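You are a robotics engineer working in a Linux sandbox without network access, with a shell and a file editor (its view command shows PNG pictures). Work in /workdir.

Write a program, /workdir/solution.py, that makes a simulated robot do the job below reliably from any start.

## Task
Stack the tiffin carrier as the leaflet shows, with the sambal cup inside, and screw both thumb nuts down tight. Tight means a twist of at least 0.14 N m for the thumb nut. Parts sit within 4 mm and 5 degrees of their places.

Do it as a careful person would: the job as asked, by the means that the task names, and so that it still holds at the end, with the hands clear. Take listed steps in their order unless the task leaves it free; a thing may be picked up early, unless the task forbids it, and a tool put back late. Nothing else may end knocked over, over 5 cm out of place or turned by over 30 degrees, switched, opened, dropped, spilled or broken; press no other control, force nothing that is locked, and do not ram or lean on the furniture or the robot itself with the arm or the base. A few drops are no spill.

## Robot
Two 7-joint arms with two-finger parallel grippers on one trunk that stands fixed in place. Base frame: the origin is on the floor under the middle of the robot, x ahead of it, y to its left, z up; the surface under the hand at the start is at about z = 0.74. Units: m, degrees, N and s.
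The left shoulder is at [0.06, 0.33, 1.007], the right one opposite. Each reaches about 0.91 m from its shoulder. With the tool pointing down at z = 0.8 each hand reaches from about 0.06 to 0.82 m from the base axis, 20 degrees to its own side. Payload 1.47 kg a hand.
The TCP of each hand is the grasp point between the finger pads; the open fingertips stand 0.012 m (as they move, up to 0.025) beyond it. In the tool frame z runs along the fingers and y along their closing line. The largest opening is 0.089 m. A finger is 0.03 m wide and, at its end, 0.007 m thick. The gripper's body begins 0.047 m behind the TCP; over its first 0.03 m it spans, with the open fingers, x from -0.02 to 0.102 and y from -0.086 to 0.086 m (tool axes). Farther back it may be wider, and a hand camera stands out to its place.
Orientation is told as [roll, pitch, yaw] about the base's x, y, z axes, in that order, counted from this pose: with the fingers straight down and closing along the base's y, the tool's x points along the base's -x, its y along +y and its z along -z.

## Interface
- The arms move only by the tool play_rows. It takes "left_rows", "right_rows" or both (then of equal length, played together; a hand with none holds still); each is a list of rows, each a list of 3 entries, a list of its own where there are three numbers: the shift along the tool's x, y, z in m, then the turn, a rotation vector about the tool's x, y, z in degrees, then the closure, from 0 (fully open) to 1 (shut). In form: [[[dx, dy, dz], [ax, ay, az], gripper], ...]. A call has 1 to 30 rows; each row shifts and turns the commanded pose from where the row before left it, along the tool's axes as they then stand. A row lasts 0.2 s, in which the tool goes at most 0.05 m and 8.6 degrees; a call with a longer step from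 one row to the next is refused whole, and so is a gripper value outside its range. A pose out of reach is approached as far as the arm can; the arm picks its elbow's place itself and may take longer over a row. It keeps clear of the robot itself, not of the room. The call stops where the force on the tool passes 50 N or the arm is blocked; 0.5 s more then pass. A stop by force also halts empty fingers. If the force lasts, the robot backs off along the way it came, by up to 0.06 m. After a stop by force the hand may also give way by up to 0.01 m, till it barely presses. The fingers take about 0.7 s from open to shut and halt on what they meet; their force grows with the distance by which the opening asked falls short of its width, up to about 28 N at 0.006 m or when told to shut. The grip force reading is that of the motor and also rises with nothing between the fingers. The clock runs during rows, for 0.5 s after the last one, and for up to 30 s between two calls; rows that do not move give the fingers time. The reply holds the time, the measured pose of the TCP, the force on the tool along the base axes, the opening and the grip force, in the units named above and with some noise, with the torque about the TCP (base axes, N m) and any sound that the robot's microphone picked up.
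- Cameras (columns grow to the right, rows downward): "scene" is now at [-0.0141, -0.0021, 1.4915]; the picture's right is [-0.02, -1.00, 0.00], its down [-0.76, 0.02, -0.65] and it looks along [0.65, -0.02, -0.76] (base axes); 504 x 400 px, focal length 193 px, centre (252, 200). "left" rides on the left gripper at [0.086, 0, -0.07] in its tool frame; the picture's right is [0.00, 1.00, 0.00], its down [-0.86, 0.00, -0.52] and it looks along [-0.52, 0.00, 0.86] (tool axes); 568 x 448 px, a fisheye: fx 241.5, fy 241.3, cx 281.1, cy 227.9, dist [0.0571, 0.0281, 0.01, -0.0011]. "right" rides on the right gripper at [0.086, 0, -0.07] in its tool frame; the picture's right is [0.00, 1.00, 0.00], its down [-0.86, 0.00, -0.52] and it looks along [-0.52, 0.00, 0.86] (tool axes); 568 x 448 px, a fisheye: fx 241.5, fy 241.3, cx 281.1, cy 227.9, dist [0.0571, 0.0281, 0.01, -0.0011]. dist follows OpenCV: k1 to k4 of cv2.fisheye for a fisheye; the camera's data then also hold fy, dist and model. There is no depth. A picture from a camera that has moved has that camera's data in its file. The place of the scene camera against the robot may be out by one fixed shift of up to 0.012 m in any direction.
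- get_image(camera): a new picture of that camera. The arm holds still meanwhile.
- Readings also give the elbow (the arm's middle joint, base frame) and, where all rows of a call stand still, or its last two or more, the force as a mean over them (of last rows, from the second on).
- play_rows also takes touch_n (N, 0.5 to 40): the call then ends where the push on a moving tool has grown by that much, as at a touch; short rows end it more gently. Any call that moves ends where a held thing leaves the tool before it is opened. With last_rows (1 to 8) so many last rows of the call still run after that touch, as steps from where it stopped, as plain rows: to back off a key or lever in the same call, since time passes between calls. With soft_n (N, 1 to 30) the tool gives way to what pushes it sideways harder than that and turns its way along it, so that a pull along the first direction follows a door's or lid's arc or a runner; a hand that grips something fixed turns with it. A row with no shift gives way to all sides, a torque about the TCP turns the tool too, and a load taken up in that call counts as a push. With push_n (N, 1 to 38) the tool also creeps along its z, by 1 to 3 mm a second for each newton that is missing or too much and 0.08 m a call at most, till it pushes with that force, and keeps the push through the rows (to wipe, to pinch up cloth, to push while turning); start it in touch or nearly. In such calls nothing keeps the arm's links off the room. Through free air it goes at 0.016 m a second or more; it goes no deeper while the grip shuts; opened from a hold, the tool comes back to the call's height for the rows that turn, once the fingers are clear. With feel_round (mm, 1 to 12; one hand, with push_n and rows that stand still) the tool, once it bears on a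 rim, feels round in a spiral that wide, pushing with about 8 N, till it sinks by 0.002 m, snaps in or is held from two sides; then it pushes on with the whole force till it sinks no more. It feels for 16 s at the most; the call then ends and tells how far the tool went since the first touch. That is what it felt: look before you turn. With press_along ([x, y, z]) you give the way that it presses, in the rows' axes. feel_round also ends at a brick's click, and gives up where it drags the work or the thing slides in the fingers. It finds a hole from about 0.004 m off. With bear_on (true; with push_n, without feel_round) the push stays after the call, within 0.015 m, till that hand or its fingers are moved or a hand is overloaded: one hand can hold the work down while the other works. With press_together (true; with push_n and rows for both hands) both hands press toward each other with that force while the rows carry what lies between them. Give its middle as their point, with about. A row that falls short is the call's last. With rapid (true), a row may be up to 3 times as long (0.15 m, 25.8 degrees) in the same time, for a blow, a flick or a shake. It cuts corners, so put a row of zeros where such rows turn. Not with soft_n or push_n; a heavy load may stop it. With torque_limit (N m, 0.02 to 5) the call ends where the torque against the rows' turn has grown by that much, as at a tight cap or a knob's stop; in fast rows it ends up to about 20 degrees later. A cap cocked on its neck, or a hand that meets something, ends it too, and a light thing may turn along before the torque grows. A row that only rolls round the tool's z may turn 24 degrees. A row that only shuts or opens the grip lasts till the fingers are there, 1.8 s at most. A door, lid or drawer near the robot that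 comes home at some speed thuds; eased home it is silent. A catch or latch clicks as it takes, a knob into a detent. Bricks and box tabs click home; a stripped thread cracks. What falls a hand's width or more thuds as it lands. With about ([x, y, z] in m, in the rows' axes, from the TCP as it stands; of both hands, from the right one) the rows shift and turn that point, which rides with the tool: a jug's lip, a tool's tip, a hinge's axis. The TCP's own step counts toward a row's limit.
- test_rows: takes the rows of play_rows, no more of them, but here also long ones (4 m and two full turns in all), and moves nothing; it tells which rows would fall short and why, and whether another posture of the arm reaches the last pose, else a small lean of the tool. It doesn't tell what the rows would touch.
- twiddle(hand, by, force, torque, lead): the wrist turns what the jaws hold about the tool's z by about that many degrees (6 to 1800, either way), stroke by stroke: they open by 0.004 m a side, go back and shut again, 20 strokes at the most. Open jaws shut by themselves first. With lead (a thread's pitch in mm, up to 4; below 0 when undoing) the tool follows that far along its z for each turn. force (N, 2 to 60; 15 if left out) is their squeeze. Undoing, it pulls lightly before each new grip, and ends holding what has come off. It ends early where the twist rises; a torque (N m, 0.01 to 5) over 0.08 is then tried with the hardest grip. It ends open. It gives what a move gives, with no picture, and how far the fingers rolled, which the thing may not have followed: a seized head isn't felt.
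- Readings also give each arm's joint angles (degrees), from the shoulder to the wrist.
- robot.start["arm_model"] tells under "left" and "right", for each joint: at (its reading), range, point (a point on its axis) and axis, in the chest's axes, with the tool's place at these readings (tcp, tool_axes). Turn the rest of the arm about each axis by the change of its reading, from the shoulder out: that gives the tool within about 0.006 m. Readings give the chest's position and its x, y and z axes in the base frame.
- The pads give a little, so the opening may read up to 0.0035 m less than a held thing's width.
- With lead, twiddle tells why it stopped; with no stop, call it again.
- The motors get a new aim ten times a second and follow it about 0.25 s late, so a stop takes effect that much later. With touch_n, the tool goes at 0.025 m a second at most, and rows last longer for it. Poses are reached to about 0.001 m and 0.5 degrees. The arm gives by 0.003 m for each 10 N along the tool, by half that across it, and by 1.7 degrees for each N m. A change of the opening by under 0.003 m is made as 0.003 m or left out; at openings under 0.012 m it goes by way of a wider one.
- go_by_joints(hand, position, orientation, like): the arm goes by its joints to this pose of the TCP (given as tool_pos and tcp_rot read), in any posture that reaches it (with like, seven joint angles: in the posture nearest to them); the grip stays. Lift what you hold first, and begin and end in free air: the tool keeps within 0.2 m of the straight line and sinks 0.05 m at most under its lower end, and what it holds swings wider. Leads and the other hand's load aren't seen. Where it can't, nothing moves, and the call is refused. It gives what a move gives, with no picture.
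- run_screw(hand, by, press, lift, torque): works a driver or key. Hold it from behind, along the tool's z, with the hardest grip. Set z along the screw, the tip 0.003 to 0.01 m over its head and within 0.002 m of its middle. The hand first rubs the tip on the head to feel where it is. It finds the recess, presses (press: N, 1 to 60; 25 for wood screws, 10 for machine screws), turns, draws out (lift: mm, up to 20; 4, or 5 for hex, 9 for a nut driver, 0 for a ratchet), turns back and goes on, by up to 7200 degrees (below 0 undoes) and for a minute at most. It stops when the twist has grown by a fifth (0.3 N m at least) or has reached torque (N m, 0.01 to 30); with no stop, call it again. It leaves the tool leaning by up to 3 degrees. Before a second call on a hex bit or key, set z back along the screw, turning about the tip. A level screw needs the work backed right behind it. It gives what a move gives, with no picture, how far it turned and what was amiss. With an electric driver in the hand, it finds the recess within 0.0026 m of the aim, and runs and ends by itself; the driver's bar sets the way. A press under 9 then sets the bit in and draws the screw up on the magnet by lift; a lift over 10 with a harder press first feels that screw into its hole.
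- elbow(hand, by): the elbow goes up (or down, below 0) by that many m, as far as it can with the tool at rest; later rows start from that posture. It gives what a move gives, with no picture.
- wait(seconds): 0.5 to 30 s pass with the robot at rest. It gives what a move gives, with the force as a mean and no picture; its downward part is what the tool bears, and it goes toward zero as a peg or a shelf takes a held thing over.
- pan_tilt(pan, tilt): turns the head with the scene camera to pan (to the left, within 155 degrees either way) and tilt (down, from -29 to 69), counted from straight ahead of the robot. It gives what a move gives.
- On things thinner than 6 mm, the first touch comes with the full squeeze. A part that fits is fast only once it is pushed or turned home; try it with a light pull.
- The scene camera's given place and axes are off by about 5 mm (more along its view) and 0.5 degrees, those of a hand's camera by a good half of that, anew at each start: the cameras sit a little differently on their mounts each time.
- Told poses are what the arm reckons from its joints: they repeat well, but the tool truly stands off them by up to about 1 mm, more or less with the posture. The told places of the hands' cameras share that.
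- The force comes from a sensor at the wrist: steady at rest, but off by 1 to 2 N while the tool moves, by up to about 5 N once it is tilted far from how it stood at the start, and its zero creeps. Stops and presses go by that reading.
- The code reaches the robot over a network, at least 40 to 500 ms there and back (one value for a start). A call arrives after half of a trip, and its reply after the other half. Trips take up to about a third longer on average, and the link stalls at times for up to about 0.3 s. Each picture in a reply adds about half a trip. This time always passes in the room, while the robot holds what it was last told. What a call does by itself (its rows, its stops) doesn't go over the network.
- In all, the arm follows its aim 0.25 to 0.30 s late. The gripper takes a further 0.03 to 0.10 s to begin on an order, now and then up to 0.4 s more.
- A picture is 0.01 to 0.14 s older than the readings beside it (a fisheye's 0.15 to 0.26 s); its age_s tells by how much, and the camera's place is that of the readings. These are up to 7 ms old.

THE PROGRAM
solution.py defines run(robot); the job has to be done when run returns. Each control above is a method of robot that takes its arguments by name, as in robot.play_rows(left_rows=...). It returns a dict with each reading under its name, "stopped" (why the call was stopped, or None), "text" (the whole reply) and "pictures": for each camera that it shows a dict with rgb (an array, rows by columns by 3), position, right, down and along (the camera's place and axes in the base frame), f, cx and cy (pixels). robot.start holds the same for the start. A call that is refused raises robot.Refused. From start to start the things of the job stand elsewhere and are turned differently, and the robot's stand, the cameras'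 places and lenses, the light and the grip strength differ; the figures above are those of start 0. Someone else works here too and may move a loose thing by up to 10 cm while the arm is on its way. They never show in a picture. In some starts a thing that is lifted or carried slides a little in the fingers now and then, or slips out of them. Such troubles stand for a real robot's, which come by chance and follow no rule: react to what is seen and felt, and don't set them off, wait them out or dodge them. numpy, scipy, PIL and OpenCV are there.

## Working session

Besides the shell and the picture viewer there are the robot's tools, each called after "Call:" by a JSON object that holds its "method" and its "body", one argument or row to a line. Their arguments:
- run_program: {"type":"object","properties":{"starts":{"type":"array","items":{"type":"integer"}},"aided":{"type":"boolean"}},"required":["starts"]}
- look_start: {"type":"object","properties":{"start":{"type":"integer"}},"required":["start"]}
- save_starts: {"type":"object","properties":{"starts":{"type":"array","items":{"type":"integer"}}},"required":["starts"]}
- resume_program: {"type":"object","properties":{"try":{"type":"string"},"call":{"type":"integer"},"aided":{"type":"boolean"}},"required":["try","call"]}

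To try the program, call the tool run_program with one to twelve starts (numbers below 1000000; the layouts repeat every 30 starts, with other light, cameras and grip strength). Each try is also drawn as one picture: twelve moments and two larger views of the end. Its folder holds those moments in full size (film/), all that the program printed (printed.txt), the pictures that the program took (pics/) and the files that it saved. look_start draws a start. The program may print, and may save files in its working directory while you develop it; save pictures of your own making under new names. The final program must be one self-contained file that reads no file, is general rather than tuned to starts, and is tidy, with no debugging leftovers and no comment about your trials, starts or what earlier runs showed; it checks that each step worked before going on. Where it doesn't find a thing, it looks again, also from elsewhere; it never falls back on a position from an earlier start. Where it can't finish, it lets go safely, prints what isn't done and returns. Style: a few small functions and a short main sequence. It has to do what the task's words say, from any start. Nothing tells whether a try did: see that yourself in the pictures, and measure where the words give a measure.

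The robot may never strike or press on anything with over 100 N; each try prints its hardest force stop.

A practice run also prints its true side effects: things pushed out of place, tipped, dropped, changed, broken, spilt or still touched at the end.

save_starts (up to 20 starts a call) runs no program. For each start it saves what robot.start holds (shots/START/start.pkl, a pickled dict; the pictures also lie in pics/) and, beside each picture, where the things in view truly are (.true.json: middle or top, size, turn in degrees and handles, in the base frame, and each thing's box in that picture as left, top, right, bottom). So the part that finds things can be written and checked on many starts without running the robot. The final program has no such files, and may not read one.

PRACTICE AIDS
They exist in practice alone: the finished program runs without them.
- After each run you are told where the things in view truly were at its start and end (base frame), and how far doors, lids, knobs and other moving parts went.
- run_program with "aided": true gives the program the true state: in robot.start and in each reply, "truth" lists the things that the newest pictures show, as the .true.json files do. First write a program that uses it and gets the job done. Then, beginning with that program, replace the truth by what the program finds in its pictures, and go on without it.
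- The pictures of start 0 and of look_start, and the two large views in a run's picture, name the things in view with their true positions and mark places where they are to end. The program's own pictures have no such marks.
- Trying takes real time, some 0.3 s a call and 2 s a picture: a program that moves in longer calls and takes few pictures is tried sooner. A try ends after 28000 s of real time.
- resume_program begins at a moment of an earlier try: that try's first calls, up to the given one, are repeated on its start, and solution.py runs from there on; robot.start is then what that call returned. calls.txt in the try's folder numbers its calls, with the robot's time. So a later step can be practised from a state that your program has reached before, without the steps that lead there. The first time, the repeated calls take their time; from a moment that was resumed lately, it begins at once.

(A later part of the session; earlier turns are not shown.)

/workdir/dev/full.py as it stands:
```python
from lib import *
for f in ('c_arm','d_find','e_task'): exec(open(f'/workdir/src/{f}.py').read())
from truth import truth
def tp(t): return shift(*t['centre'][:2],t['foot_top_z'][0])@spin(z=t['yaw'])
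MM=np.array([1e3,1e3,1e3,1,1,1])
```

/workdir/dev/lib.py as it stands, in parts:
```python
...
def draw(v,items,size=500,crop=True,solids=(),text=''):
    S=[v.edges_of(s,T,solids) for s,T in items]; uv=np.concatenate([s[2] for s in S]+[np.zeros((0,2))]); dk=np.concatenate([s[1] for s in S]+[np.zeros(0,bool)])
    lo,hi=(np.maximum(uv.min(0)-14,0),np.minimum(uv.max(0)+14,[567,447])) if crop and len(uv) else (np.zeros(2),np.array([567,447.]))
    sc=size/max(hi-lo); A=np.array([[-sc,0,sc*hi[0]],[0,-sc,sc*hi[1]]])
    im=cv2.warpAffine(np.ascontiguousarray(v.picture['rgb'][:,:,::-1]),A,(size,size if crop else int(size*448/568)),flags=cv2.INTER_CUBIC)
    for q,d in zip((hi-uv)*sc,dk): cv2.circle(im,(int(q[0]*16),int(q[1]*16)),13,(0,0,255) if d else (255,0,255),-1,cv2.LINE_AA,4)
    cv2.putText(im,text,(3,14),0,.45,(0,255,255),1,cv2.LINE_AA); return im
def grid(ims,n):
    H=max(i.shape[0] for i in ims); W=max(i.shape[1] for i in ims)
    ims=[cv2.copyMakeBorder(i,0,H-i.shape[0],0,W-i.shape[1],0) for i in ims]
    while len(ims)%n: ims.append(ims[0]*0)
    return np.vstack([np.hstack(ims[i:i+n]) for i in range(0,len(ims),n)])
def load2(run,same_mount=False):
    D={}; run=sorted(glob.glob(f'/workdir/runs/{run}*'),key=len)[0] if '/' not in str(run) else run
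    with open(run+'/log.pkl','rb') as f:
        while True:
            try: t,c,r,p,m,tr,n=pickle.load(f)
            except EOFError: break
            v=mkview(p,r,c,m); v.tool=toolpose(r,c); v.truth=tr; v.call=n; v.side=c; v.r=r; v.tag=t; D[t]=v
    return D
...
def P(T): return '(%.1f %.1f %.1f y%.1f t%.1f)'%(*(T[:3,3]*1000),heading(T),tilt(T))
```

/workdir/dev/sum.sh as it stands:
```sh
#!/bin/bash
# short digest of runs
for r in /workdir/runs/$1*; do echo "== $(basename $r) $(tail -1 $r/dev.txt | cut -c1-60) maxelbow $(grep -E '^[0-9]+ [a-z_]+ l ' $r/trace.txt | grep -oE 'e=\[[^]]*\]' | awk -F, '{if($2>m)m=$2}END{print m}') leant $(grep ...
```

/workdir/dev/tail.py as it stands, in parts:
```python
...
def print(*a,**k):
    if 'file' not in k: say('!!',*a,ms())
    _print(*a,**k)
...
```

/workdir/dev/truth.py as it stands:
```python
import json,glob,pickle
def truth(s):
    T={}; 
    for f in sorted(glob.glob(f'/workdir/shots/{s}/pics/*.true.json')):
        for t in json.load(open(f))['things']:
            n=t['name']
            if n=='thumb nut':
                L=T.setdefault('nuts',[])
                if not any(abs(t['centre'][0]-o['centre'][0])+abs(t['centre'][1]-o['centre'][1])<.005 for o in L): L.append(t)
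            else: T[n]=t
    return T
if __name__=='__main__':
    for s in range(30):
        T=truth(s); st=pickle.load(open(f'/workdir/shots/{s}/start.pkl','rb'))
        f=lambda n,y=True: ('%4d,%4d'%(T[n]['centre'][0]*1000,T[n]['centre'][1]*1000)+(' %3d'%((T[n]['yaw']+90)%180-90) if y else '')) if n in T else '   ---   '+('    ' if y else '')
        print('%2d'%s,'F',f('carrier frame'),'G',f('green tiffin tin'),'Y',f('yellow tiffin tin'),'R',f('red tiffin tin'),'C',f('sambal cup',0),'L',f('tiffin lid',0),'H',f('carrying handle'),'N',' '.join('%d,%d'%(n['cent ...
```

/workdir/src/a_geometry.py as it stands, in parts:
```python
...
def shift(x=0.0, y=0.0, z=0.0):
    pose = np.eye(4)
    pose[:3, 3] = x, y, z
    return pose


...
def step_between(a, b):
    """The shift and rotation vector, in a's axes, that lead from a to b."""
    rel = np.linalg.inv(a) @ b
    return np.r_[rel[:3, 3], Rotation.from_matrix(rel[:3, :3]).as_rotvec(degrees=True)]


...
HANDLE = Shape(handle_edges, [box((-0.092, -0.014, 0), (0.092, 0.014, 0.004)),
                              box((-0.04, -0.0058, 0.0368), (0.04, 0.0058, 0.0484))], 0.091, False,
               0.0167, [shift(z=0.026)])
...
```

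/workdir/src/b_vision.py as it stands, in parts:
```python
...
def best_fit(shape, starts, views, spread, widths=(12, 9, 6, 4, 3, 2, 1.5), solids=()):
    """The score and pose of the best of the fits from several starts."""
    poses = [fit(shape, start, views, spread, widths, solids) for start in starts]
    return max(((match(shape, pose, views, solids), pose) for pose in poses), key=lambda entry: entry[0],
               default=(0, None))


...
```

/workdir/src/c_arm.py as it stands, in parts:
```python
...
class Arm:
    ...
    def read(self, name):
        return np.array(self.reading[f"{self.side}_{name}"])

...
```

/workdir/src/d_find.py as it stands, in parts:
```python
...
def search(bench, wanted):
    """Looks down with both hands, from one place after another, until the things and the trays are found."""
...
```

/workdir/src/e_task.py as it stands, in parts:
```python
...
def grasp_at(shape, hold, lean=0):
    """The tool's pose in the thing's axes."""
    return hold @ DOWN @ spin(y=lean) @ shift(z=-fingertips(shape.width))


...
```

```bash
cd /workdir; dev/sum.sh 030 | grep '==' | cut -c1-20,75-140; for r in 240 241 246; do echo == $r; grep -B3 -A14 'do not close' runs/030_start$r/dev.txt | grep -v found| cut -c1-170; done
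```

```text
== 030_start240 #474ht maxelbow  0.334 leant 0 touch2 0
== 030_start241 #470ht maxelbow  0.3279 leant 0 touch2 0
== 030_start242 #428ht maxelbow  0.347 leant 0 touch2 0
== 030_start243 #439ht maxelbow  0.3242 leant 0 touch2 0
== 030_start244 #440ht maxelbow  0.3291 leant 0 touch2 0
== 030_start245 #462ht maxelbow  0.338 leant 0 touch2 0
== 030_start246 #466ht maxelbow  0.3351 leant 0 touch2 1
== 030_start247 #477ht maxelbow  0.3653 leant 0 touch2 1
== 030_start248 #433ht maxelbow  0.3932 leant 0 touch2 0
== 030_start249 #476ht maxelbow  0.3421 leant 0 touch2 0
== 030_start250 #446ht maxelbow  0.339 leant 0 touch2 1
== 030_start251 #441ht maxelbow  0.3699 leant 0 touch2 0
== 240
#219  inspect 39insp right (544.7 -71.4 740.0 y49.6 t0.0) err(-0.3 0.6 0.0 y-0.4) [0.62, 0.43]
#222  see lid 40take (665.8 -278.1 744.0 y4.5 t0.0) err(-0.2 0.9 0.0 y0.0) [0.69]
#226  see lid 41take (666.5 -278.3 744.0 y4.5 t0.0) err(0.5 0.7 0.0 y0.0) [0.67]
#232 !! Trouble: the fingers do not close on the lid []
#243  inspect 43insp right (544.6 -71.3 740.0 y49.6 t0.0) err(-0.4 0.7 0.0 y-0.4) [0.61, 0.42]
#243 !! Trouble: the lid does not sit in its place [0.33]
#259  see lid 48take (610.6 -283.0 744.0 y4.5 t0.0) err(-0.4 1.0 0.0 y0.0) [0.69]
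#263  see lid 49take (611.1 -283.1 744.0 y4.5 t0.0) err(0.1 0.9 0.0 y0.0) [0.71]
#268  took lid right (0.0 -0.0 43.5 y180.0 t0.0) 0.05
#271  inhand 50hand [-0.8  0.1 -1.1  0.   0.2 -0. ] err(-0.3 0.8 -1.4 y0.0) [0.55]
#276  inhand 51hand [ 0.1 -0.   0.1 -0.   0.1  0. ] err(-0.6 0.3 -0.1 y0.0) [0.48]
== 241
#218  inspect 39insp right (567.7 -50.6 740.0 y54.0 t0.0) err(-0.3 -0.6 0.0 y-0.0) [0.59, 0.39]
#221  see lid 40take (648.2 -276.2 744.0 y4.2 t0.0) err(0.2 0.8 0.0 y0.0) [0.68]
#225  see lid 41take (648.4 -276.5 744.0 y4.2 t0.0) err(0.4 0.5 0.0 y0.0) [0.73]
#230 !! Trouble: the fingers do not close on the lid []
#241  inspect 43insp right (567.5 -50.5 740.0 y54.0 t0.0) err(-0.5 -0.5 0.0 y-0.0) [0.61, 0.4]
#241 !! Trouble: the lid does not sit in its place [0.36]
#257  see lid 48take (591.6 -277.9 744.0 y4.2 t0.0) err(0.6 0.1 0.0 y0.0) [0.64]
#261  see lid 49take (591.5 -278.2 744.0 y4.3 t0.0) err(0.5 -0.2 0.0 y0.0) [0.72]
#267  took lid right (0.0 -0.0 43.5 y180.0 t0.0) 0.05
#270  inhand 50hand [-0.4 -0.  -1.1 -0.1 -0.  -0. ] err(-0.0 -0.2 -1.5 y0.0) [0.61]
#275  inhand 51hand [ 0.2  0.  -0.  -0.  -0.  -0. ] err(0.0 -0.0 -0.3 y0.0) [0.43]
== 246
#305  inspect 54insp left (583.7 -72.0 740.0 y51.9 t0.0) err(0.7 0.0 0.0 y-0.1) [0.58, 0.49]
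#308  see first thumb nut 55take (585.0 84.8 744.0 y0.2 t0.0) err(0.0 -0.2 0.0 y0.0) [0.83]
#312  see first thumb nut 56take (585.4 85.4 744.0 y0.1 t0.0) err(0.4 0.4 0.0 y0.0) [0.81]
#317 !! Trouble: the fingers do not close on the first thumb nut []
#328  inspect 58insp left (584.3 -71.6 740.0 y51.7 t0.0) err(1.3 0.4 0.0 y-0.3) [0.57, 0.51]
#328 !! Trouble: the first thumb nut does not sit in its place [-0.05]
#337  see first thumb nut 61take (624.0 143.2 744.0 y0.2 t0.0) err(0.0 0.2 0.0 y0.0) [0.65]
#341  see first thumb nut 62take (624.3 142.7 744.0 y0.1 t0.0) err(0.3 -0.3 0.0 y0.0) [0.76]
#346  took first thumb nut left (0.0 -0.0 29.7 y150.0 t0.0) 0.0281
#349  inhand 63hand [-0.3  0.1 -0.8 -0.2 -0.3  0. ] err(0.4 -0.1 -1.1 y0.0) [0.63]
#354  inhand 64hand [ 0.5 -0.3  0.6 -0.6 -0.8  0. ] err(1.4 0.0 -0.4 y0.0) [0.64]
#358  lower True [-0.   0.  -0.6  0.   0.3  0.1] [ 0.2 -0.2 -0.1]
#368  inspect 66insp left (584.1 -72.1 740.0 y52.0 t0.0) err(1.1 -0.1 0.0 y-0.0) [0.5, 0.55]
```

```bash
cd /workdir && for r in 240 243 244; do echo == $r; grep -A1 twiddle runs/030_start$r/trace.txt | grep -v '^--' | sed -E "s/n=0 \{.*\} t=/t=/; s/J=.*e=\[[^]]*\]//" | cut -c1-200 | paste - - | cut -c1-260; done
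```

```text
== 240
373 twiddle l t=723.1 p=[0.5953, -0.0117, 0.9722] r=[0.6, 0.6, -11.1] F=[-1.0, 0.4, 0.4] T=[-0.05, -0.15, -0.03] o=0.0422 g=0.1  	      | fingers rolled: 720.0 | strokes: 5
377 twiddle l t=772.1 p=[0.5956, -0.0113, 0.97] r=[0.5, 0.0, -10.5] F=[-0.9, 0.7, 0.0] T=[-0.12, -0.15, -0.02] o=0.0422 g=0.1  	      | fingers rolled: 720.0 | strokes: 5
381 twiddle l t=820.9 p=[0.5958, -0.0108, 0.9675] r=[-0.2, -0.3, -11.2] F=[-1.0, 0.5, 0.0] T=[-0.09, -0.14, -0.02] o=0.0422 g=0.1  	      | fingers rolled: 720.0 | strokes: 5
384 twiddle l t=840.1 p=[0.5959, -0.0108, 0.9681] r=[0.0, 0.0, 154.5] F=[-0.9, 0.7, 0.1] T=[-0.11, -0.14, -0.02] o=0.0425 g=0.1  the twist at the wrist rose to the torque asked for	      | fingers rolled: 1.0 | strokes: 2 | stopped: the twist at the wrist rose
453 twiddle r t=1011.4 p=[0.4957, -0.1321, 0.9708] r=[1.0, 0.0, 169.8] F=[0.4, 0.1, 0.1] T=[-0.01, 0.03, 0.01] o=0.0414 g=0.1  	      | fingers rolled: 720.0 | strokes: 6
456 twiddle r t=1065.5 p=[0.496, -0.1328, 0.9689] r=[0.8, 0.0, 170.2] F=[0.1, 0.1, 0.0] T=[0.0, -0.01, 0.01] o=0.0411 g=0.0  	      | fingers rolled: 720.0 | strokes: 6
460 twiddle r t=1119.1 p=[0.4949, -0.1334, 0.9667] r=[-0.6, 0.5, 170.2] F=[0.5, 0.4, -0.4] T=[-0.05, 0.04, 0.01] o=0.0411 g=0.1  	      | fingers rolled: 720.0 | strokes: 6
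463 twiddle r t=1135.7 p=[0.496, -0.1331, 0.9674] r=[0.0, 0.0, 179.0] F=[0.8, 0.2, 0.2] T=[-0.02, 0.08, 0.01] o=0.0411 g=0.1  the twist at the wrist rose to the torque asked for	      | fingers rolled: 40.0 | strokes: 2 | stopped: the twist at the wrist rose t
== 243
343 twiddle l t=692.6 p=[0.6436, 0.0368, 0.9724] r=[0.2, -0.3, -11.8] F=[0.2, -0.3, -0.1] T=[0.04, 0.02, 0.0] o=0.0416 g=0.0  	      | fingers rolled: 720.0 | strokes: 5
347 twiddle l t=742.5 p=[0.6448, 0.0379, 0.9695] r=[-0.6, -0.4, -11.6] F=[0.4, -0.3, -0.1] T=[0.03, 0.05, 0.0] o=0.0413 g=0.0  	      | fingers rolled: 720.0 | strokes: 5
350 twiddle l t=798.3 p=[0.6462, 0.0385, 0.9661] r=[-0.3, -0.5, 50.2] F=[0.5, -0.2, -0.2] T=[0.03, 0.06, 0.01] o=0.0413 g=0.2  the twist at the wrist rose to the torque asked for	      | fingers rolled: 670.0 | strokes: 6 | stopped: the twist at the wrist rose
418 twiddle r t=973.7 p=[0.5403, -0.0777, 0.9717] r=[0.8, 0.1, 167.4] F=[-0.9, -0.3, -0.7] T=[0.03, -0.13, 0.01] o=0.0419 g=0.1  	      | fingers rolled: 720.0 | strokes: 6
421 twiddle r t=1026.1 p=[0.5403, -0.0786, 0.9696] r=[0.5, 0.4, 168.2] F=[-0.6, -0.4, -0.6] T=[0.04, -0.08, 0.0] o=0.0419 g=0.2  	      | fingers rolled: 720.0 | strokes: 6
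424 twiddle r t=1079.1 p=[0.5396, -0.0789, 0.9681] r=[0.8, 0.2, 167.3] F=[-0.6, -0.3, -0.8] T=[0.04, -0.1, 0.01] o=0.0419 g=0.1  	      | fingers rolled: 720.0 | strokes: 6
428 twiddle r t=1095.1 p=[0.5397, -0.0794, 0.9678] r=[0.1, 0.1, 152.3] F=[-0.5, -0.2, -0.8] T=[0.01, -0.08, 0.0] o=0.0424 g=0.0  the twist at the wrist rose to the torque asked for	      | fingers rolled: 1.0 | strokes: 2 | stopped: the twist at the wrist rose
== 244
345 twiddle r t=699.0 p=[0.5191, -0.0985, 0.9717] r=[0.5, 0.8, 166.8] F=[0.0, 0.4, 0.4] T=[-0.08, 0.02, 0.02] o=0.0421 g=0.0  	      | fingers rolled: 720.0 | strokes: 6
348 twiddle r t=751.0 p=[0.518, -0.0991, 0.9699] r=[-0.8, -0.2, 166.8] F=[0.1, 0.8, 0.3] T=[-0.13, 0.01, 0.02] o=0.0421 g=0.0  	      | fingers rolled: 720.0 | strokes: 6
352 twiddle r t=805.7 p=[0.5179, -0.0997, 0.9673] r=[0.2, 0.2, 166.9] F=[0.0, 0.3, 0.7] T=[-0.05, -0.01, 0.03] o=0.0421 g=0.1  	      | fingers rolled: 720.0 | strokes: 6
355 twiddle r t=821.0 p=[0.5177, -0.0997, 0.9673] r=[0.2, 0.2, 151.5] F=[0.1, 0.5, 0.5] T=[-0.07, 0.02, 0.02] o=0.0425 g=0.0  the twist at the wrist rose to the torque asked for	      | fingers rolled: 2.0 | strokes: 2 | stopped: the twist at the wrist rose to
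417 twiddle l t=970.4 p=[0.624, 0.0153, 0.9715] r=[-0.5, -0.4, -13.0] F=[0.5, -0.4, -0.1] T=[0.05, 0.07, 0.0] o=0.0421 g=0.0  	      | fingers rolled: 720.0 | strokes: 5
421 twiddle l t=1019.6 p=[0.6237, 0.0159, 0.9702] r=[-0.7, -0.2, -12.8] F=[0.1, -0.2, -0.3] T=[0.04, 0.0, 0.01] o=0.0421 g=0.1  	      | fingers rolled: 720.0 | strokes: 5
425 twiddle l t=1068.8 p=[0.6246, 0.0158, 0.9683] r=[-0.1, -0.2, -13.3] F=[0.2, -0.5, -0.2] T=[0.08, 0.01, -0.01] o=0.0421 g=0.1  	      | fingers rolled: 720.0 | strokes: 5
429 twiddle l t=1089.4 p=[0.6248, 0.0157, 0.9674] r=[0.1, -0.1, 151.4] F=[-0.1, -0.5, -0.2] T=[0.08, -0.03, 0.0] o=0.0425 g=0.1  the twist at the wrist rose to the torque asked for	      | fingers rolled: 1.0 | strokes: 2 | stopped: the twist at the wrist rose
```

```bash
cd /workdir && ls -t view | head -30; ls view | grep -i leaf; ls pics | head; for r in 246 247 250; do grep -B2 -A3 'lower False' runs/030_start$r/dev.txt | cut -c1-150; echo; done
```

```text
a.png
b.png
c.png
m9.png
m8.png
m7.png
m6.png
m5.png
m4.png
m3.png
m2.png
m1.png
m0.png
#156  inhand 28hand [-0.1  0.7 -1.1  0.4  0.3  0.5] err(-0.6 0.5 -0.5 y0.7) [0.72, 0.72]
#161  inhand 29hand [-0.   0.2 -0.   0.   0.  -0.1] err(-0.2 -0.4 -0.2 y-0.2) [0.77, 0.77]
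#168  lower False [-0.1  0.1 76.3  0.2  0.  -0.4] [ 0.   0.2 -2.6]
#170  inhand 30hand [-0.2 -0.1 -5.1 -0.   0.2  0.6] err(0.0 -0.1 -0.3 y-0.0) [0.8, 0.8]
#173  lower True [ 0.3  0.5 -0.5 -0.   0.  -0.3] [ 0.  -0.6 -1.6]
#184  inspect 32insp left (583.5 -71.9 740.0 y51.9 t0.0) err(0.5 0.1 0.0 y-0.1) [0.31, 0.63]

#273  inhand 48hand [-0.9  0.3  0.5 -0.7  2.4 -0.3] err(-0.5 -1.1 1.1 y-0.4) [0.67]
#278  inhand 49hand [ 0.3 -3.2  1.6 -2.3  2.  -0.4] err(1.2 -0.0 7.9 y-0.6) [0.51]
#285  lower False [ 0.5  0.8 35.3 -0.  -0.1 -0.1] [ 0.3  0.2 -0.7]
#287  inhand 50hand [-1.2 -1.6 -3.2 -2.9 -1.9  0. ] err(1.3 -0.4 3.6 y-0.5) [0.58]
#291  lower True [-0.2 -0.3 -0.   0.2  0.1  0.1] [0.1 0.4 0. ]
#301  inspect 52insp right (605.5 -7.6 740.0 y61.8 t0.0) err(-0.5 0.4 0.0 y-0.2) [0.31, 0.55]

#272  inhand 48hand [-0.5 -1.   0.9 -0.7  2.8 -0.2] err(0.1 -0.1 0.7 y0.1) [0.63]
#277  inhand 49hand [ 0.4 -0.2  1.5 -0.2  0.5  0.3] err(1.4 0.5 6.5 y0.1) [0.54]
#283  lower False [-0.1  0.1 35.8  0.1  0.   0.1] [-0.6  0.  -0.2]
#285  inhand 50hand [-0.  -0.2  1.4  0.   1.8  0.2] err(1.2 0.4 9.3 y0.3) [0.52]
#292  lower True [2.2 1.7 2.9 0.1 0.1 1.2] [-0.2 -0.5 -0.1]
#302  inspect 52insp right (563.4 55.9 740.0 y5.5 t0.0) err(0.4 -0.1 0.0 y-0.5) [0.22, 0.42]
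```

```bash
cd /workdir/dev && cat > t33.py <<'EOF'
from full import *
import re
ims=[]
for run,tags in (('030_start247',['48hand','49hand','50hand']),('030_start250',['48hand','49hand','50hand'])):
    D=load2(run); held=None
    for tag in tags:
        v=D[tag]; t=[t for t in v.truth if t['name'].startswith('carrying')][0]
        print(run,tag,{k:t[k] for k in t if k not in('box','name')},P(v.tool))
        if held is None: held=np.linalg.inv(grasp_at(HANDLE,HANDLE.holds[0]))
        spread=[0.004, 0.002, 0.004, 2, 6, 3]
        s,p=best_fit(HANDLE,[v.tool@shift(x,0,z)@held for x in (0,-.005,.005) for z in (0,.006)],[v],spread)
        held=np.linalg.inv(v.tool)@p
        print('   ',round(s,2),P(p),(step_between(np.linalg.inv(grasp_at(HANDLE,HANDLE.holds[0])),held)*MM).round(1))
        ims.append(draw(v,[(HANDLE,p)],430,text=run[-3:]+tag))
cv2.imwrite('../view/a.png',grid(ims,3))
EOF
python3 t33.py
```

```text
030_start247 48hand {'centre': [0.534, -0.276, 0.799], 'size': [0.182, 0.026, 0.051], 'yaw': -93.0, 'tilt': 0, 'foot_top_z': [0.773, 0.824]} (533.4 -275.9 825.0 y-93.4 t0.3)
    0.67 (533.5 -277.1 774.1 y-93.4 t2.5) [ 1.5  0.1  0.1  0.7 -2.7 -0. ]
030_start247 49hand {'centre': [0.608, -0.009, 0.994], 'size': [0.182, 0.026, 0.051], 'yaw': -118.0, 'tilt': 5, 'foot_top_z': [0.964, 1.024]} (606.1 -8.6 1021.2 y-118.2 t2.6)
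    0.52 (609.1 -9.1 971.3 y-118.6 t2.8) [ 1.3  3.3  1.2  3.2 -3.3 -0.4]
030_start247 50hand {'centre': [0.605, -0.008, 0.99], 'size': [0.182, 0.026, 0.051], 'yaw': -118.0, 'tilt': 5, 'foot_top_z': [0.961, 1.02]} (603.5 -8.8 1017.2 y-117.9 t5.6)
    0.58 (606.3 -8.4 964.2 y-118.5 t3.7) [ 2.6  5.1 -1.7  6.1 -2.5 -0.2]
030_start250 48hand {'centre': [0.55, -0.219, 0.799], 'size': [0.182, 0.026, 0.051], 'yaw': -95.0, 'tilt': 0, 'foot_top_z': [0.774, 0.824]} (550.2 -219.1 824.5 y-94.6 t0.2)
    0.6 (550.4 -219.1 774.2 y-94.7 t2.3) [-0.  -0.   0.7  0.5 -2.2 -0.2]
030_start250 49hand {'centre': [0.564, 0.056, 0.995], 'size': [0.182, 0.026, 0.051], 'yaw': -175.0, 'tilt': 3, 'foot_top_z': [0.965, 1.024]} (562.8 56.0 1019.8 y-174.9 t2.5)
    0.53 (565.4 56.5 971.3 y-174.9 t0.7) [-0.5  0.   2.4  0.5 -3.1 -0. ]
030_start250 50hand {'centre': [0.564, 0.056, 0.991], 'size': [0.182, 0.026, 0.051], 'yaw': -175.0, 'tilt': 3, 'foot_top_z': [0.96, 1.021]} (562.1 55.8 1016.2 y-174.9 t3.3)
    0.52 (565.2 56.4 969.3 y-174.7 t1.8) [-0.5  0.2  4.   0.5 -5.   0.2]
```

View /workdir/view/a.png

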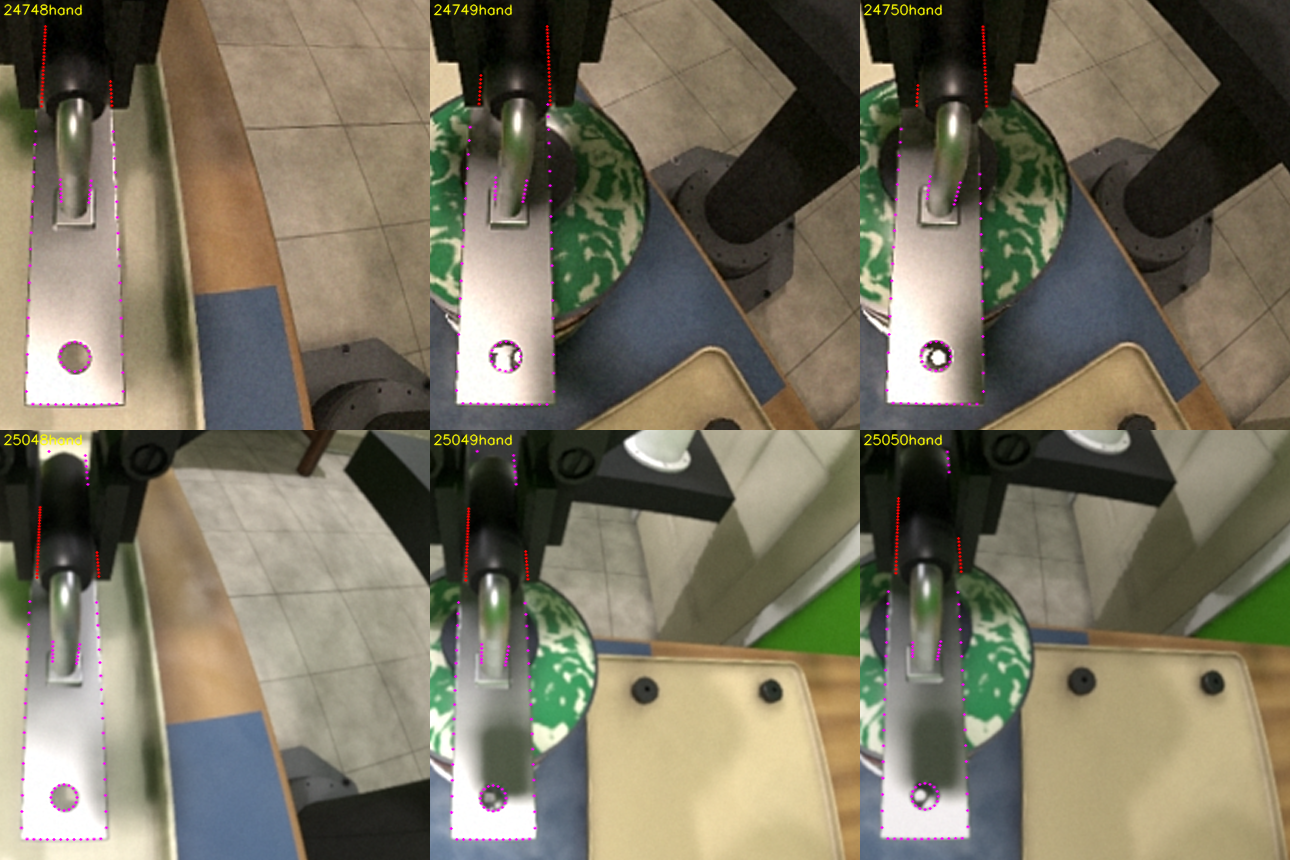

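```bash
cd /workdir/dev && cat > t34.py <<'EOF'
from full import *
import re,os
items=[]
for run in sorted(glob.glob('/workdir/runs/02[789]_*')+glob.glob('/workdir/runs/030_*')):
    L=open(run+'/dev.txt').read().split('\n'); D=load2(run); seq=None
    for l in L:
        if ' took ' in l:
            seq=[] if 'handle' in l else None
            if seq is not None: items.append((os.path.basename(run),seq))
        if ' see handle' in l: last=[float(x) for x in re.search(r'\(([-\d.]+) ([-\d.]+) ([-\d.]+) y([-\d.]+)',l).groups()]
        if ' inhand ' in l and seq is not None:
            v=D[l.split()[2]]; t=[t for t in v.truth if t['name'].startswith('carrying')]
            seq.append((v,t[0] if t else None))
pickle.dump([(n,[(v.picture,v.r,v.side,v.mount,t) for v,t in s]) for n,s in items],open('handle.pkl','wb'))
G=np.linalg.inv(grasp_at(HANDLE,HANDLE.holds[0]))
spread=[0.004, 0.002, 0.004, 2, 6, 3]
for n,seq in items:
    held=G;o=[]
    for v,t in seq:
        s,p=best_fit(HANDLE,[v.tool@shift(x,0,z)@held for x in (0,-.005,.005) for z in (0,.006)],[v],spread)
        held=np.linalg.inv(v.tool)@p
        o.append('%s t%s(%.1f)'%((step_between(G,held)*MM).round(1),t and t['tilt'],np.degrees(np.arcsin((t['foot_top_z'][1]-t['foot_top_z'][0]-.051)/.182)) if t else 0))
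    print(n[4:],' '.join(o[:2]))
EOF
python3 t34.py
```

```text
start200 [ 0.6  0.7  1.8  0.7 -0.9  0.1] t0(-0.3) [ 0.2  0.7 -1.5 -0.3  1.9 -0.1] t1(0.9)
start202 [ 0.7  0.1  0.5 -1.5 -1.4 -0.3] t0(-0.0) [ 0.2 -0.1 -5.9 -0.8  1.6 -0.2] t2(1.6)
start209 [ 1.  -0.3 -4.6 -0.9  1.  -0.6] t1(-0.0) [ 0.8  0.1 -4.9  0.6  0.4 -0.4] t1(0.3)
start210 [-0.4  0.3 -1.8 -0.1 -0.6  0.1] t0(-0.0)
start210 [-0.5  0.2 -2.7 -0.1  0.3 -0. ] t0(-0.3) [-0.9  0.2 -4.6 -0.1  1.7  0. ] t1(0.6)
start211 [ 0.4  0.  -1.4 -0.6  0.1 -0. ] t0(-0.0) [ 0.3 -0.2 -2.4 -1.   0.7 -0.2] t1(-0.0)
start214 [ 0.1 -0.3 -1.6  0.4 -0.5 -0.5] t0(-0.0) [-0.   1.9 -1.9  1.9  0.5 -0. ] t2(1.6)
start215 [-0.   0.1 -1.1 -0.3 -0.7  0.1] t0(-0.3) [-0.3  0.2 -2.6  0.6 -0.2  0.3] t1(1.3)
start217 [ 0.8  0.4 -0.7 -0.4 -0.9 -0.4] t1(-0.0) [ 0.3  0.7 -3.7  0.7  1.8 -0. ] t1(0.3)
start219 [ 0.4 -0.1 -0.8 -0.7 -0.3 -0.5] t0(-0.3) [ 0.3  0.2 -1.7  0.6  0.2 -0.3] t1(0.3)
start224 [ 0.4 -0.1 -1.3 -0.8  0.5  0. ] t0(-0.0) [-0.3 -3.  -6.8 -4.   2.8  0.4] t4(0.6)
start225 [ 0.2 -0.1 -1.5  0.4 -0.5 -0.3] t0(-0.0) [-0.   0.3 -2.5  0.6 -0.1  0. ] t1(0.3)
start202 [ 0.1 -0.5 -0.7 -1.8 -0.5 -0.3] t0(-0.0) [-0.2 -1.7 -1.2 -3.4  0.9  0.5] t2(0.9)
start226 [ 1.  -0.5  0.5  1.1 -2.1 -0.1] t0(-0.0) [ 0.8 -2.5 -2.  -1.7 -0.1  0.2] t5(2.5)
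start227 
start227 [ 0.3 -0.8 -1.7  0.5 -0.7 -0.6] t0(-0.3) [-0.1 -0.2 -4.3  0.8  1.8  0. ] t1(0.9)
start228 [ 0.   0.4  1.2  0.6 -2.4 -0.3] t0(-0.3) [-0.   0.8  0.6  1.4  0.1 -0.2] t2(2.2)
start229 [ 0.  -0.5 -2.6 -1.2 -0.8 -0.5] t0(-0.0) [-0.1  0.2 -2.4 -0.6 -0.2  0.2] t1(0.3)
start231 [ 0.4 -0.3 -1.2  0.6 -0.1 -0.3] t0(-0.0) [-0.  -0.1 -2.3  0.8  0.6 -0. ] t1(0.3)
start233 [ 0.7 -0.  -0.9 -0.7 -0.9 -0.4] t0(-0.0) [ 0.2  1.8 -6.   1.9  3.3 -0.4] t4(0.6)
start235 [-0.4 -0.5 -0.2 -0.9 -2.4 -0.3] t0(-0.3) [-0.6 -0.5 -4.3 -0.1  0.5 -0.1] t2(2.2)
start236 [-0.4 -0.4 -0.1 -0.7 -1.4  0.2] t0(-0.3) [-0.8 -0.6 -1.4 -1.3 -1.2  0.2] t1(1.6)
start237 [ 0.7  0.8 -4.1  1.3 -1.5  0.5] t0(-0.3) [ 0.1  0.2 -5.7  0.4  2.6  0.2] t1(0.3)
start238 [ 0.7  0.3  0.1 -0.4 -1.6 -0.5] t0(-0.3) [ 0.5  0.1 -0.7 -0.5 -0.6 -0.7] t1(1.3)
start43 [ 0.9 -0.7 -2.1  0.1 -0.5 -0.6] t0(-0.0) [ 0.7  1.9 -3.3  2.5  1.2 -0.8] t4(0.9)
start239 [-0.2  0.9 -3.1  0.9 -0.5  1. ] t0(-0.3) [-0.7  0.5 -4.9  0.3  2.2  0.7] t2(1.6)
start240 [ 0.1  0.3 -1.1 -0.1  0.9 -0.2] t0(-0.0) [-0.7  0.2 -5.6 -0.   4.  -0. ] t1(0.6)
start241 [-0.8  0.1 -3.3 -0.3  2.   0.2] t0(-0.0) [-0.8 -0.2 -2.6 -0.7  1.2  0. ] t1(0.3)
start242 [ 0.7 -0.5 -2.  -0.4 -0.5 -0.1] t0(-0.0) [ 0.4 -0.1 -1.4 -0.9 -1.   0.3] t1(0.9)
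start243 [ 0.5  0.   1.2  0.7 -1.2  0.3] t0(-0.3) [ 0.3  0.1 -2.8 -0.4 -0.7  0.2] t0(-0.0)
start244 [ 0.9  0.   1.1  1.  -2.3 -0.2] t0(-0.0) [ 0.7  0.2 -1.2  0.3 -0.5 -0.1] t1(-0.0)
start245 [-0.2 -0.5  1.  -1.4 -0.7 -0.2] t0(-0.0) [-0.4 -2.9  0.5 -3.2 -2.2  0.3] t3(0.9)
start246 [-0.5 -0.  -0.9 -0.5 -1.3 -0.5] t0(-0.3) [-0.8 -0.1 -3.4  0.8  1.2 -0.5] t1(0.9)
start247 [ 1.5  0.1  0.1  0.7 -2.7 -0. ] t0(-0.0) [ 1.3  3.3  1.2  3.2 -3.3 -0.4] t5(2.8)
start248 [ 0.6 -0.5 -4.2 -0.9  0.1 -1.1] t0(-0.0) [ 0.6 -0.  -2.4 -0.9  0.1 -0.7] t1(0.3)
start249 [ 0.9 -1.2 -4.8 -0.9  1.8 -0.4] t0(-0.0) [ 0.9 -0.6 -2.6  0.5  1.3 -0.1] t2(1.3)
start250 [-0.  -0.   0.7  0.5 -2.2 -0.2] t0(-0.3) [-0.5  0.   2.4  0.5 -3.1 -0. ] t3(2.5)
start251 [-0.9 -0.3 -0.6  0.6 -0.3 -0.2] t0(-0.3) [-1.2  2.4 -3.6  3.7  0.3 -0.3] t3(0.9)
```

```bash
cd /workdir/runs && f(){ awk -v a=$2 -v b=$3 '$1>=a && $1<=b && $1~/^[0-9]+$/ {p=1} $1~/^[0-9]+$/ && ($1>b||$1<a) {p=0} p' $1/trace.txt | sed -E "s/J=.*e=\[[^]]*\]//; s/'press_along[^}]*//" | cut -c1-230; echo; }; f 030_start247 279 291; f 030_start250 278 292;  f 028_start228 315 320; f 028_start202 277 283
```

```text
279 play_rows r n=1 {} t=415.1 p=[0.6041, -0.0101, 1.0087] r=[-3.2, 4.6, -118.4] F=[-0.1, -0.9, -0.7] T=[-0.14, 0.06, 0.02] o=0.0163 g=27.5  
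      | right joints allow a turn about the tool's z of: [220.0, -150.0]
280 wait r n=0 {'seconds': 0.5} t=416.2 p=[0.604, -0.01, 1.0087] r=[-3.2, 4.6, -118.3] F=[-0.3, -1.6, -1.0] T=[-0.16, 0.05, 0.03] o=0.0163 g=28.2  
281 play_rows r n=1 {} t=416.9 p=[0.6039, -0.0099, 1.0088] r=[-3.2, 4.6, -118.3] F=[-0.5, -2.1, -1.7] T=[-0.16, 0.05, 0.04] o=0.0163 g=28.0  
      | right joints allow a turn about the tool's z of: [220.0, -150.0]
282 play_rows r n=7 {'touch_n': 4} t=418.9 p=[0.6034, -0.0086, 0.9884] r=[-3.3, 4.8, -118.2] F=[-0.2, 0.6, -1.1] T=[-0.03, 0.03, 0.03] o=0.0163 g=28.0  stopped in row 7 (right hand): the force on the tool changed by as much as was
      | right joints allow a turn about the tool's z of: [220.0, -150.0] | stopped in row 7 (right hand): the force on the tool changed by as much as was asked; the commanded pose now lies on the row's line, as far along as the to
283 play_rows r n=3 {'touch_n': 4} t=419.9 p=[0.6037, -0.0082, 0.9874] r=[-3.3, 4.6, -118.3] F=[-0.3, 0.7, -0.3] T=[-0.1, 0.1, 0.08] o=0.0163 g=28.4  stopped in row 2 (right hand): the force on the tool changed by as much as was a
      | right joints allow a turn about the tool's z of: [220.0, -150.0] | stopped in row 2 (right hand): the force on the tool changed by as much as was asked; the commanded pose now lies on the row's line, as far along as the to
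284 play_rows r n=3 {'touch_n': 4} t=421.0 p=[0.6035, -0.0089, 0.9868] r=[-3.2, 4.6, -118.2] F=[-0.2, 0.4, -1.5] T=[0.01, 0.04, -0.03] o=0.0163 g=27.6  stopped in row 3 (right hand): the force on the tool changed by as much as was
      | right joints allow a turn about the tool's z of: [220.0, -150.0] | stopped in row 3 (right hand): the force on the tool changed by as much as was asked; the commanded pose now lies on the row's line, as far along as the to
285 play_rows r n=1 {} t=421.9 p=[0.6035, -0.0089, 1.0173] r=[-3.1, 4.7, -118.2] F=[0.3, 0.2, -0.7] T=[-0.04, 0.05, 0.0] o=0.0163 g=27.4  
      | right joints allow a turn about the tool's z of: [220.0, -150.0]
286 wait r n=0 {'seconds': 0.5} t=423.0 p=[0.6035, -0.0088, 1.0172] r=[-3.1, 4.7, -118.2] F=[0.4, 0.2, -1.0] T=[-0.04, 0.06, 0.0] o=0.0163 g=27.9  
287 get_image {'camera': 'right'}
288 play_rows r n=1 {} t=424.3 p=[0.6068, -0.0078, 1.0137] r=[-5.7, 2.9, -118.3] F=[0.3, 0.5, -0.7] T=[-0.07, 0.03, -0.02] o=0.0163 g=28.1  
      | right joints allow a turn about the tool's z of: [220.0, -150.0]
289 wait r n=0 {'seconds': 0.5} t=425.3 p=[0.6067, -0.0079, 1.0131] r=[-5.7, 2.8, -118.3] F=[0.1, 0.4, -0.9] T=[-0.06, 0.03, 0.0] o=0.0163 g=27.7  
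290 play_rows r n=1 {} t=426.1 p=[0.6067, -0.0077, 1.0133] r=[-6.3, 2.6, -118.4] F=[0.5, 0.5, -0.9] T=[-0.06, 0.06, 0.02] o=0.0163 g=28.2  
      | right joints allow a turn about the tool's z of: [220.0, -150.0]
291 play_rows r n=7 {'touch_n': 4} t=428.3 p=[0.6067, -0.0078, 0.9853] r=[-6.2, 2.6, -118.3] F=[0.1, 0.4, 0.0] T=[-0.06, 0.02, 0.0] o=0.0163 g=27.3  stopped in row 7 (right hand): the force on the tool changed by as much as was as
      | right joints allow a turn about the tool's z of: [220.0, -150.0] | stopped in row 7 (right hand): the force on the tool changed by as much as was asked; the commanded pose now lies on the row's line, as far along as the to

278 play_rows r n=1 {} t=415.6 p=[0.5621, 0.056, 1.0086] r=[-0.7, 3.2, -174.9] F=[0.2, -0.6, -1.0] T=[0.07, 0.01, 0.02] o=0.0168 g=28.0  
      | right joints allow a turn about the tool's z of: [150.0, -220.0]
279 wait r n=0 {'seconds': 0.5} t=416.9 p=[0.5617, 0.0562, 1.0084] r=[-0.6, 3.2, -174.9] F=[-0.1, -0.3, -1.2] T=[0.04, -0.02, 0.0] o=0.0168 g=27.9  
280 play_rows r n=7 {'touch_n': 4} t=418.9 p=[0.5621, 0.0561, 0.985] r=[-0.6, 3.2, -174.9] F=[-0.2, 0.0, -0.1] T=[-0.05, -0.05, 0.01] o=0.0168 g=28.1  stopped in row 7 (right hand): the force on the tool changed by as much as was 
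      | right joints allow a turn about the tool's z of: [150.0, -220.0] | stopped in row 7 (right hand): the force on the tool changed by as much as was asked; the commanded pose now lies on the row's line, as far along as the to
281 play_rows r n=3 {'touch_n': 4} t=420.0 p=[0.562, 0.0561, 0.985] r=[-0.6, 3.2, -174.9] F=[-0.2, 0.0, 0.1] T=[-0.03, -0.04, 0.0] o=0.0168 g=28.3  stopped in row 3 (right hand): the force on the tool changed by as much as was ask
      | right joints allow a turn about the tool's z of: [150.0, -220.0] | stopped in row 3 (right hand): the force on the tool changed by as much as was asked; the commanded pose now lies on the row's line, as far along as the to
282 play_rows r n=3 {'touch_n': 4} t=421.1 p=[0.5619, 0.0561, 0.9849] r=[-0.6, 3.2, -174.9] F=[-0.1, 0.0, 0.0] T=[-0.05, 0.0, 0.0] o=0.0168 g=28.0  stopped in row 3 (right hand): the force on the tool changed by as much as was ask
      | right joints allow a turn about the tool's z of: [150.0, -220.0] | stopped in row 3 (right hand): the force on the tool changed by as much as was asked; the commanded pose now lies on the row's line, as far along as the to
283 play_rows r n=1 {} t=422.1 p=[0.5619, 0.0561, 1.0167] r=[-0.6, 3.2, -174.9] F=[-0.6, 0.0, -0.2] T=[-0.01, -0.09, 0.01] o=0.0168 g=28.2  
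      | right joints allow a turn about the tool's z of: [150.0, -220.0]
284 wait r n=0 {'seconds': 0.5} t=423.2 p=[0.5621, 0.0558, 1.0162] r=[-0.6, 3.2, -174.9] F=[-0.1, 0.3, -1.2] T=[-0.04, -0.04, -0.01] o=0.0168 g=27.8  
285 get_image {'camera': 'right'}
286 play_rows r n=1 {} t=424.4 p=[0.5607, 0.0561, 1.0066] r=[-0.5, 4.9, -175.4] F=[-0.4, -0.4, -1.1] T=[-0.14, -0.09, 0.07] o=0.0168 g=27.3  
      | right joints allow a turn about the tool's z of: [150.0, -220.0]
287 wait r n=0 {'seconds': 0.5} t=425.4 p=[0.5607, 0.0564, 1.0067] r=[-0.4, 4.9, -175.3] F=[-0.1, -0.7, -1.0] T=[-0.11, -0.06, 0.07] o=0.0168 g=27.6  
288 play_rows r n=7 {'touch_n': 4} t=427.3 p=[0.5608, 0.0561, 0.988] r=[-0.5, 5.0, -175.3] F=[0.7, 0.2, -1.4] T=[-0.04, 0.05, -0.01] o=0.0168 g=27.9  stopped in row 7 (right hand): the force on the tool changed by as much as was a
      | right joints allow a turn about the tool's z of: [150.0, -220.0] | stopped in row 7 (right hand): the force on the tool changed by as much as was asked; the commanded pose now lies on the row's line, as far along as the to
289 play_rows r n=3 {'touch_n': 4} t=428.7 p=[0.5608, 0.056, 0.9842] r=[-0.6, 5.2, -174.8] F=[-0.1, -0.2, -0.2] T=[0.0, -0.07, 0.0] o=0.0168 g=28.2  stopped in row 3 (right hand): the force on the tool changed by as much as was as
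      | right joints allow a turn about the tool's z of: [150.0, -220.0] | stopped in row 3 (right hand): the force on the tool changed by as much as was asked; the commanded pose now lies on the row's line, as far along as the to
290 play_rows r n=3 {'touch_n': 4} t=429.9 p=[0.5608, 0.056, 0.9842] r=[-0.6, 5.2, -174.8] F=[0.4, 0.3, -0.1] T=[-0.03, -0.04, 0.0] o=0.0168 g=28.2  stopped in row 3 (right hand): the force on the tool changed by as much as was as
      | right joints allow a turn about the tool's z of: [150.0, -220.0] | stopped in row 3 (right hand): the force on the tool changed by as much as was asked; the commanded pose now lies on the row's line, as far along as the to
291 play_rows r n=5 {'push_n': 6, 'feel_round': 4, } t=447.1 p=[0.5629, 0.0579, 0.9822] r=[-0.6, 4.9, -173.9] F=[-0.6, -1.5, 3.4] T=[-0.01, 0.05, -0.24] o=0.0168 g=27.7  
      | right joints allow a turn about the tool's z of: [150.0, -220.0] | the right tool went since the first touch: [0.0022, 0.0018, -0.0019]
292 play_rows r n=2 {'touch_n': 4} t=448.1 p=[0.5627, 0.0579, 0.9823] r=[-0.6, 4.9, -173.9] F=[-0.2, -0.5, -0.1] T=[0.02, -0.03, -0.03] o=0.0168 g=28.0  stopped in row 2 (right hand): the force on the tool changed by as much as wa
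      | right joints allow a turn about the tool's z of: [150.0, -220.0] | stopped in row 2 (right hand): the force on the tool changed by as much as was asked; the commanded pose now lies on the row's line, as far along as the to

315 play_rows r n=1 {} t=501.9 p=[0.5571, 0.0726, 1.0104] r=[-1.6, 0.0, 152.5] F=[-0.4, 0.0, -0.3] T=[-0.01, -0.07, -0.02] o=0.0167 g=28.1  
      | right joints allow a turn about the tool's z of: [120.0, -250.0]
316 wait r n=0 {'seconds': 0.5} t=502.9 p=[0.5573, 0.0725, 1.0102] r=[-1.5, 0.0, 152.5] F=[-0.4, -0.1, -0.4] T=[0.01, -0.07, -0.02] o=0.0164 g=27.8  
317 play_rows r n=7 {'touch_n': 4} t=504.2 p=[0.5575, 0.0731, 1.0034] r=[-1.5, 0.1, 152.5] F=[-0.7, -0.1, 0.4] T=[0.01, -0.11, -0.01] o=0.0167 g=28.2  stopped in row 3 (right hand): the force on the tool changed by as much as was 
      | right joints allow a turn about the tool's z of: [120.0, -260.0] | stopped in row 3 (right hand): the force on the tool changed by as much as was asked; the commanded pose now lies on the row's line, as far along as the to
318 play_rows r n=6 {'touch_n': 4} t=505.3 p=[0.5576, 0.0732, 1.0034] r=[-1.5, 0.1, 152.5] F=[-0.4, -0.1, 0.6] T=[-0.02, -0.06, -0.02] o=0.0164 g=28.1  stopped in row 3 (right hand): the force on the tool changed by as much as was
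      | right joints allow a turn about the tool's z of: [120.0, -260.0] | stopped in row 3 (right hand): the force on the tool changed by as much as was asked; the commanded pose now lies on the row's line, as far along as the to
319 play_rows r n=6 {'touch_n': 4} t=506.4 p=[0.5577, 0.0731, 1.0034] r=[-1.5, 0.1, 152.5] F=[-0.4, -0.3, 0.9] T=[-0.03, -0.07, -0.03] o=0.0164 g=27.5  stopped in row 3 (right hand): the force on the tool changed by as much as was
      | right joints allow a turn about the tool's z of: [120.0, -260.0] | stopped in row 3 (right hand): the force on the tool changed by as much as was asked; the commanded pose now lies on the row's line, as far along as the to
320 play_rows r n=1 {} t=507.3 p=[0.5573, 0.0726, 1.0178] r=[-1.5, 0.0, 152.5] F=[-0.2, -0.3, -0.3] T=[0.04, -0.04, -0.02] o=0.0164 g=27.7  
      | right joints allow a turn about the tool's z of: [120.0, -250.0]

277 play_rows r n=1 {} t=468.9 p=[0.5548, 0.056, 1.0128] r=[3.5, -1.1, 154.3] F=[-0.3, 0.1, -0.5] T=[-0.02, -0.05, 0.02] o=0.0163 g=24.5  
      | right joints allow a turn about the tool's z of: [120.0, -250.0]
278 wait r n=0 {'seconds': 0.5} t=470.1 p=[0.5551, 0.0558, 1.0121] r=[3.5, -1.1, 154.3] F=[-0.2, -0.1, -0.6] T=[0.02, -0.03, 0.02] o=0.0163 g=23.8  
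279 play_rows r n=1 {} t=471.1 p=[0.5562, 0.0559, 1.0121] r=[3.5, -1.1, 154.3] F=[-0.3, -0.1, -0.6] T=[0.03, -0.04, 0.02] o=0.0163 g=24.2  
      | right joints allow a turn about the tool's z of: [120.0, -250.0]
280 play_rows r n=7 {'touch_n': 4} t=472.7 p=[0.5559, 0.0564, 1.0038] r=[3.3, -0.6, 154.3] F=[-0.5, 0.1, -0.3] T=[0.03, -0.04, 0.03] o=0.0168 g=23.8  stopped in row 4 (right hand): the force on the tool changed by as much as was a
      | right joints allow a turn about the tool's z of: [120.0, -250.0] | stopped in row 4 (right hand): the force on the tool changed by as much as was asked; the commanded pose now lies on the row's line, as far along as the to
281 play_rows r n=5 {'touch_n': 4} t=473.9 p=[0.5556, 0.0562, 1.0035] r=[3.2, -0.6, 154.4] F=[-1.0, 0.1, -0.2] T=[0.01, -0.04, 0.01] o=0.0168 g=24.1  stopped in row 2 (right hand): the force on the tool changed by as much as was a
      | right joints allow a turn about the tool's z of: [120.0, -250.0] | stopped in row 2 (right hand): the force on the tool changed by as much as was asked; the commanded pose now lies on the row's line, as far along as the to
282 play_rows r n=5 {'touch_n': 4} t=475.0 p=[0.5561, 0.0564, 1.0039] r=[3.5, -0.9, 154.3] F=[-0.2, -0.1, -0.7] T=[0.03, -0.04, 0.02] o=0.0163 g=24.3  stopped in row 2 (right hand): the force on the tool changed by as much as was 
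      | right joints allow a turn about the tool's z of: [120.0, -250.0] | stopped in row 2 (right hand): the force on the tool changed by as much as was asked; the commanded pose now lies on the row's line, as far along as the to
283 play_rows r n=1 {} t=476.1 p=[0.556, 0.0559, 1.0203] r=[3.5, -1.0, 154.3] F=[-0.4, 0.0, -0.7] T=[0.0, -0.05, 0.02] o=0.0163 g=24.3  
      | right joints allow a turn about the tool's z of: [120.0, -250.0]
```

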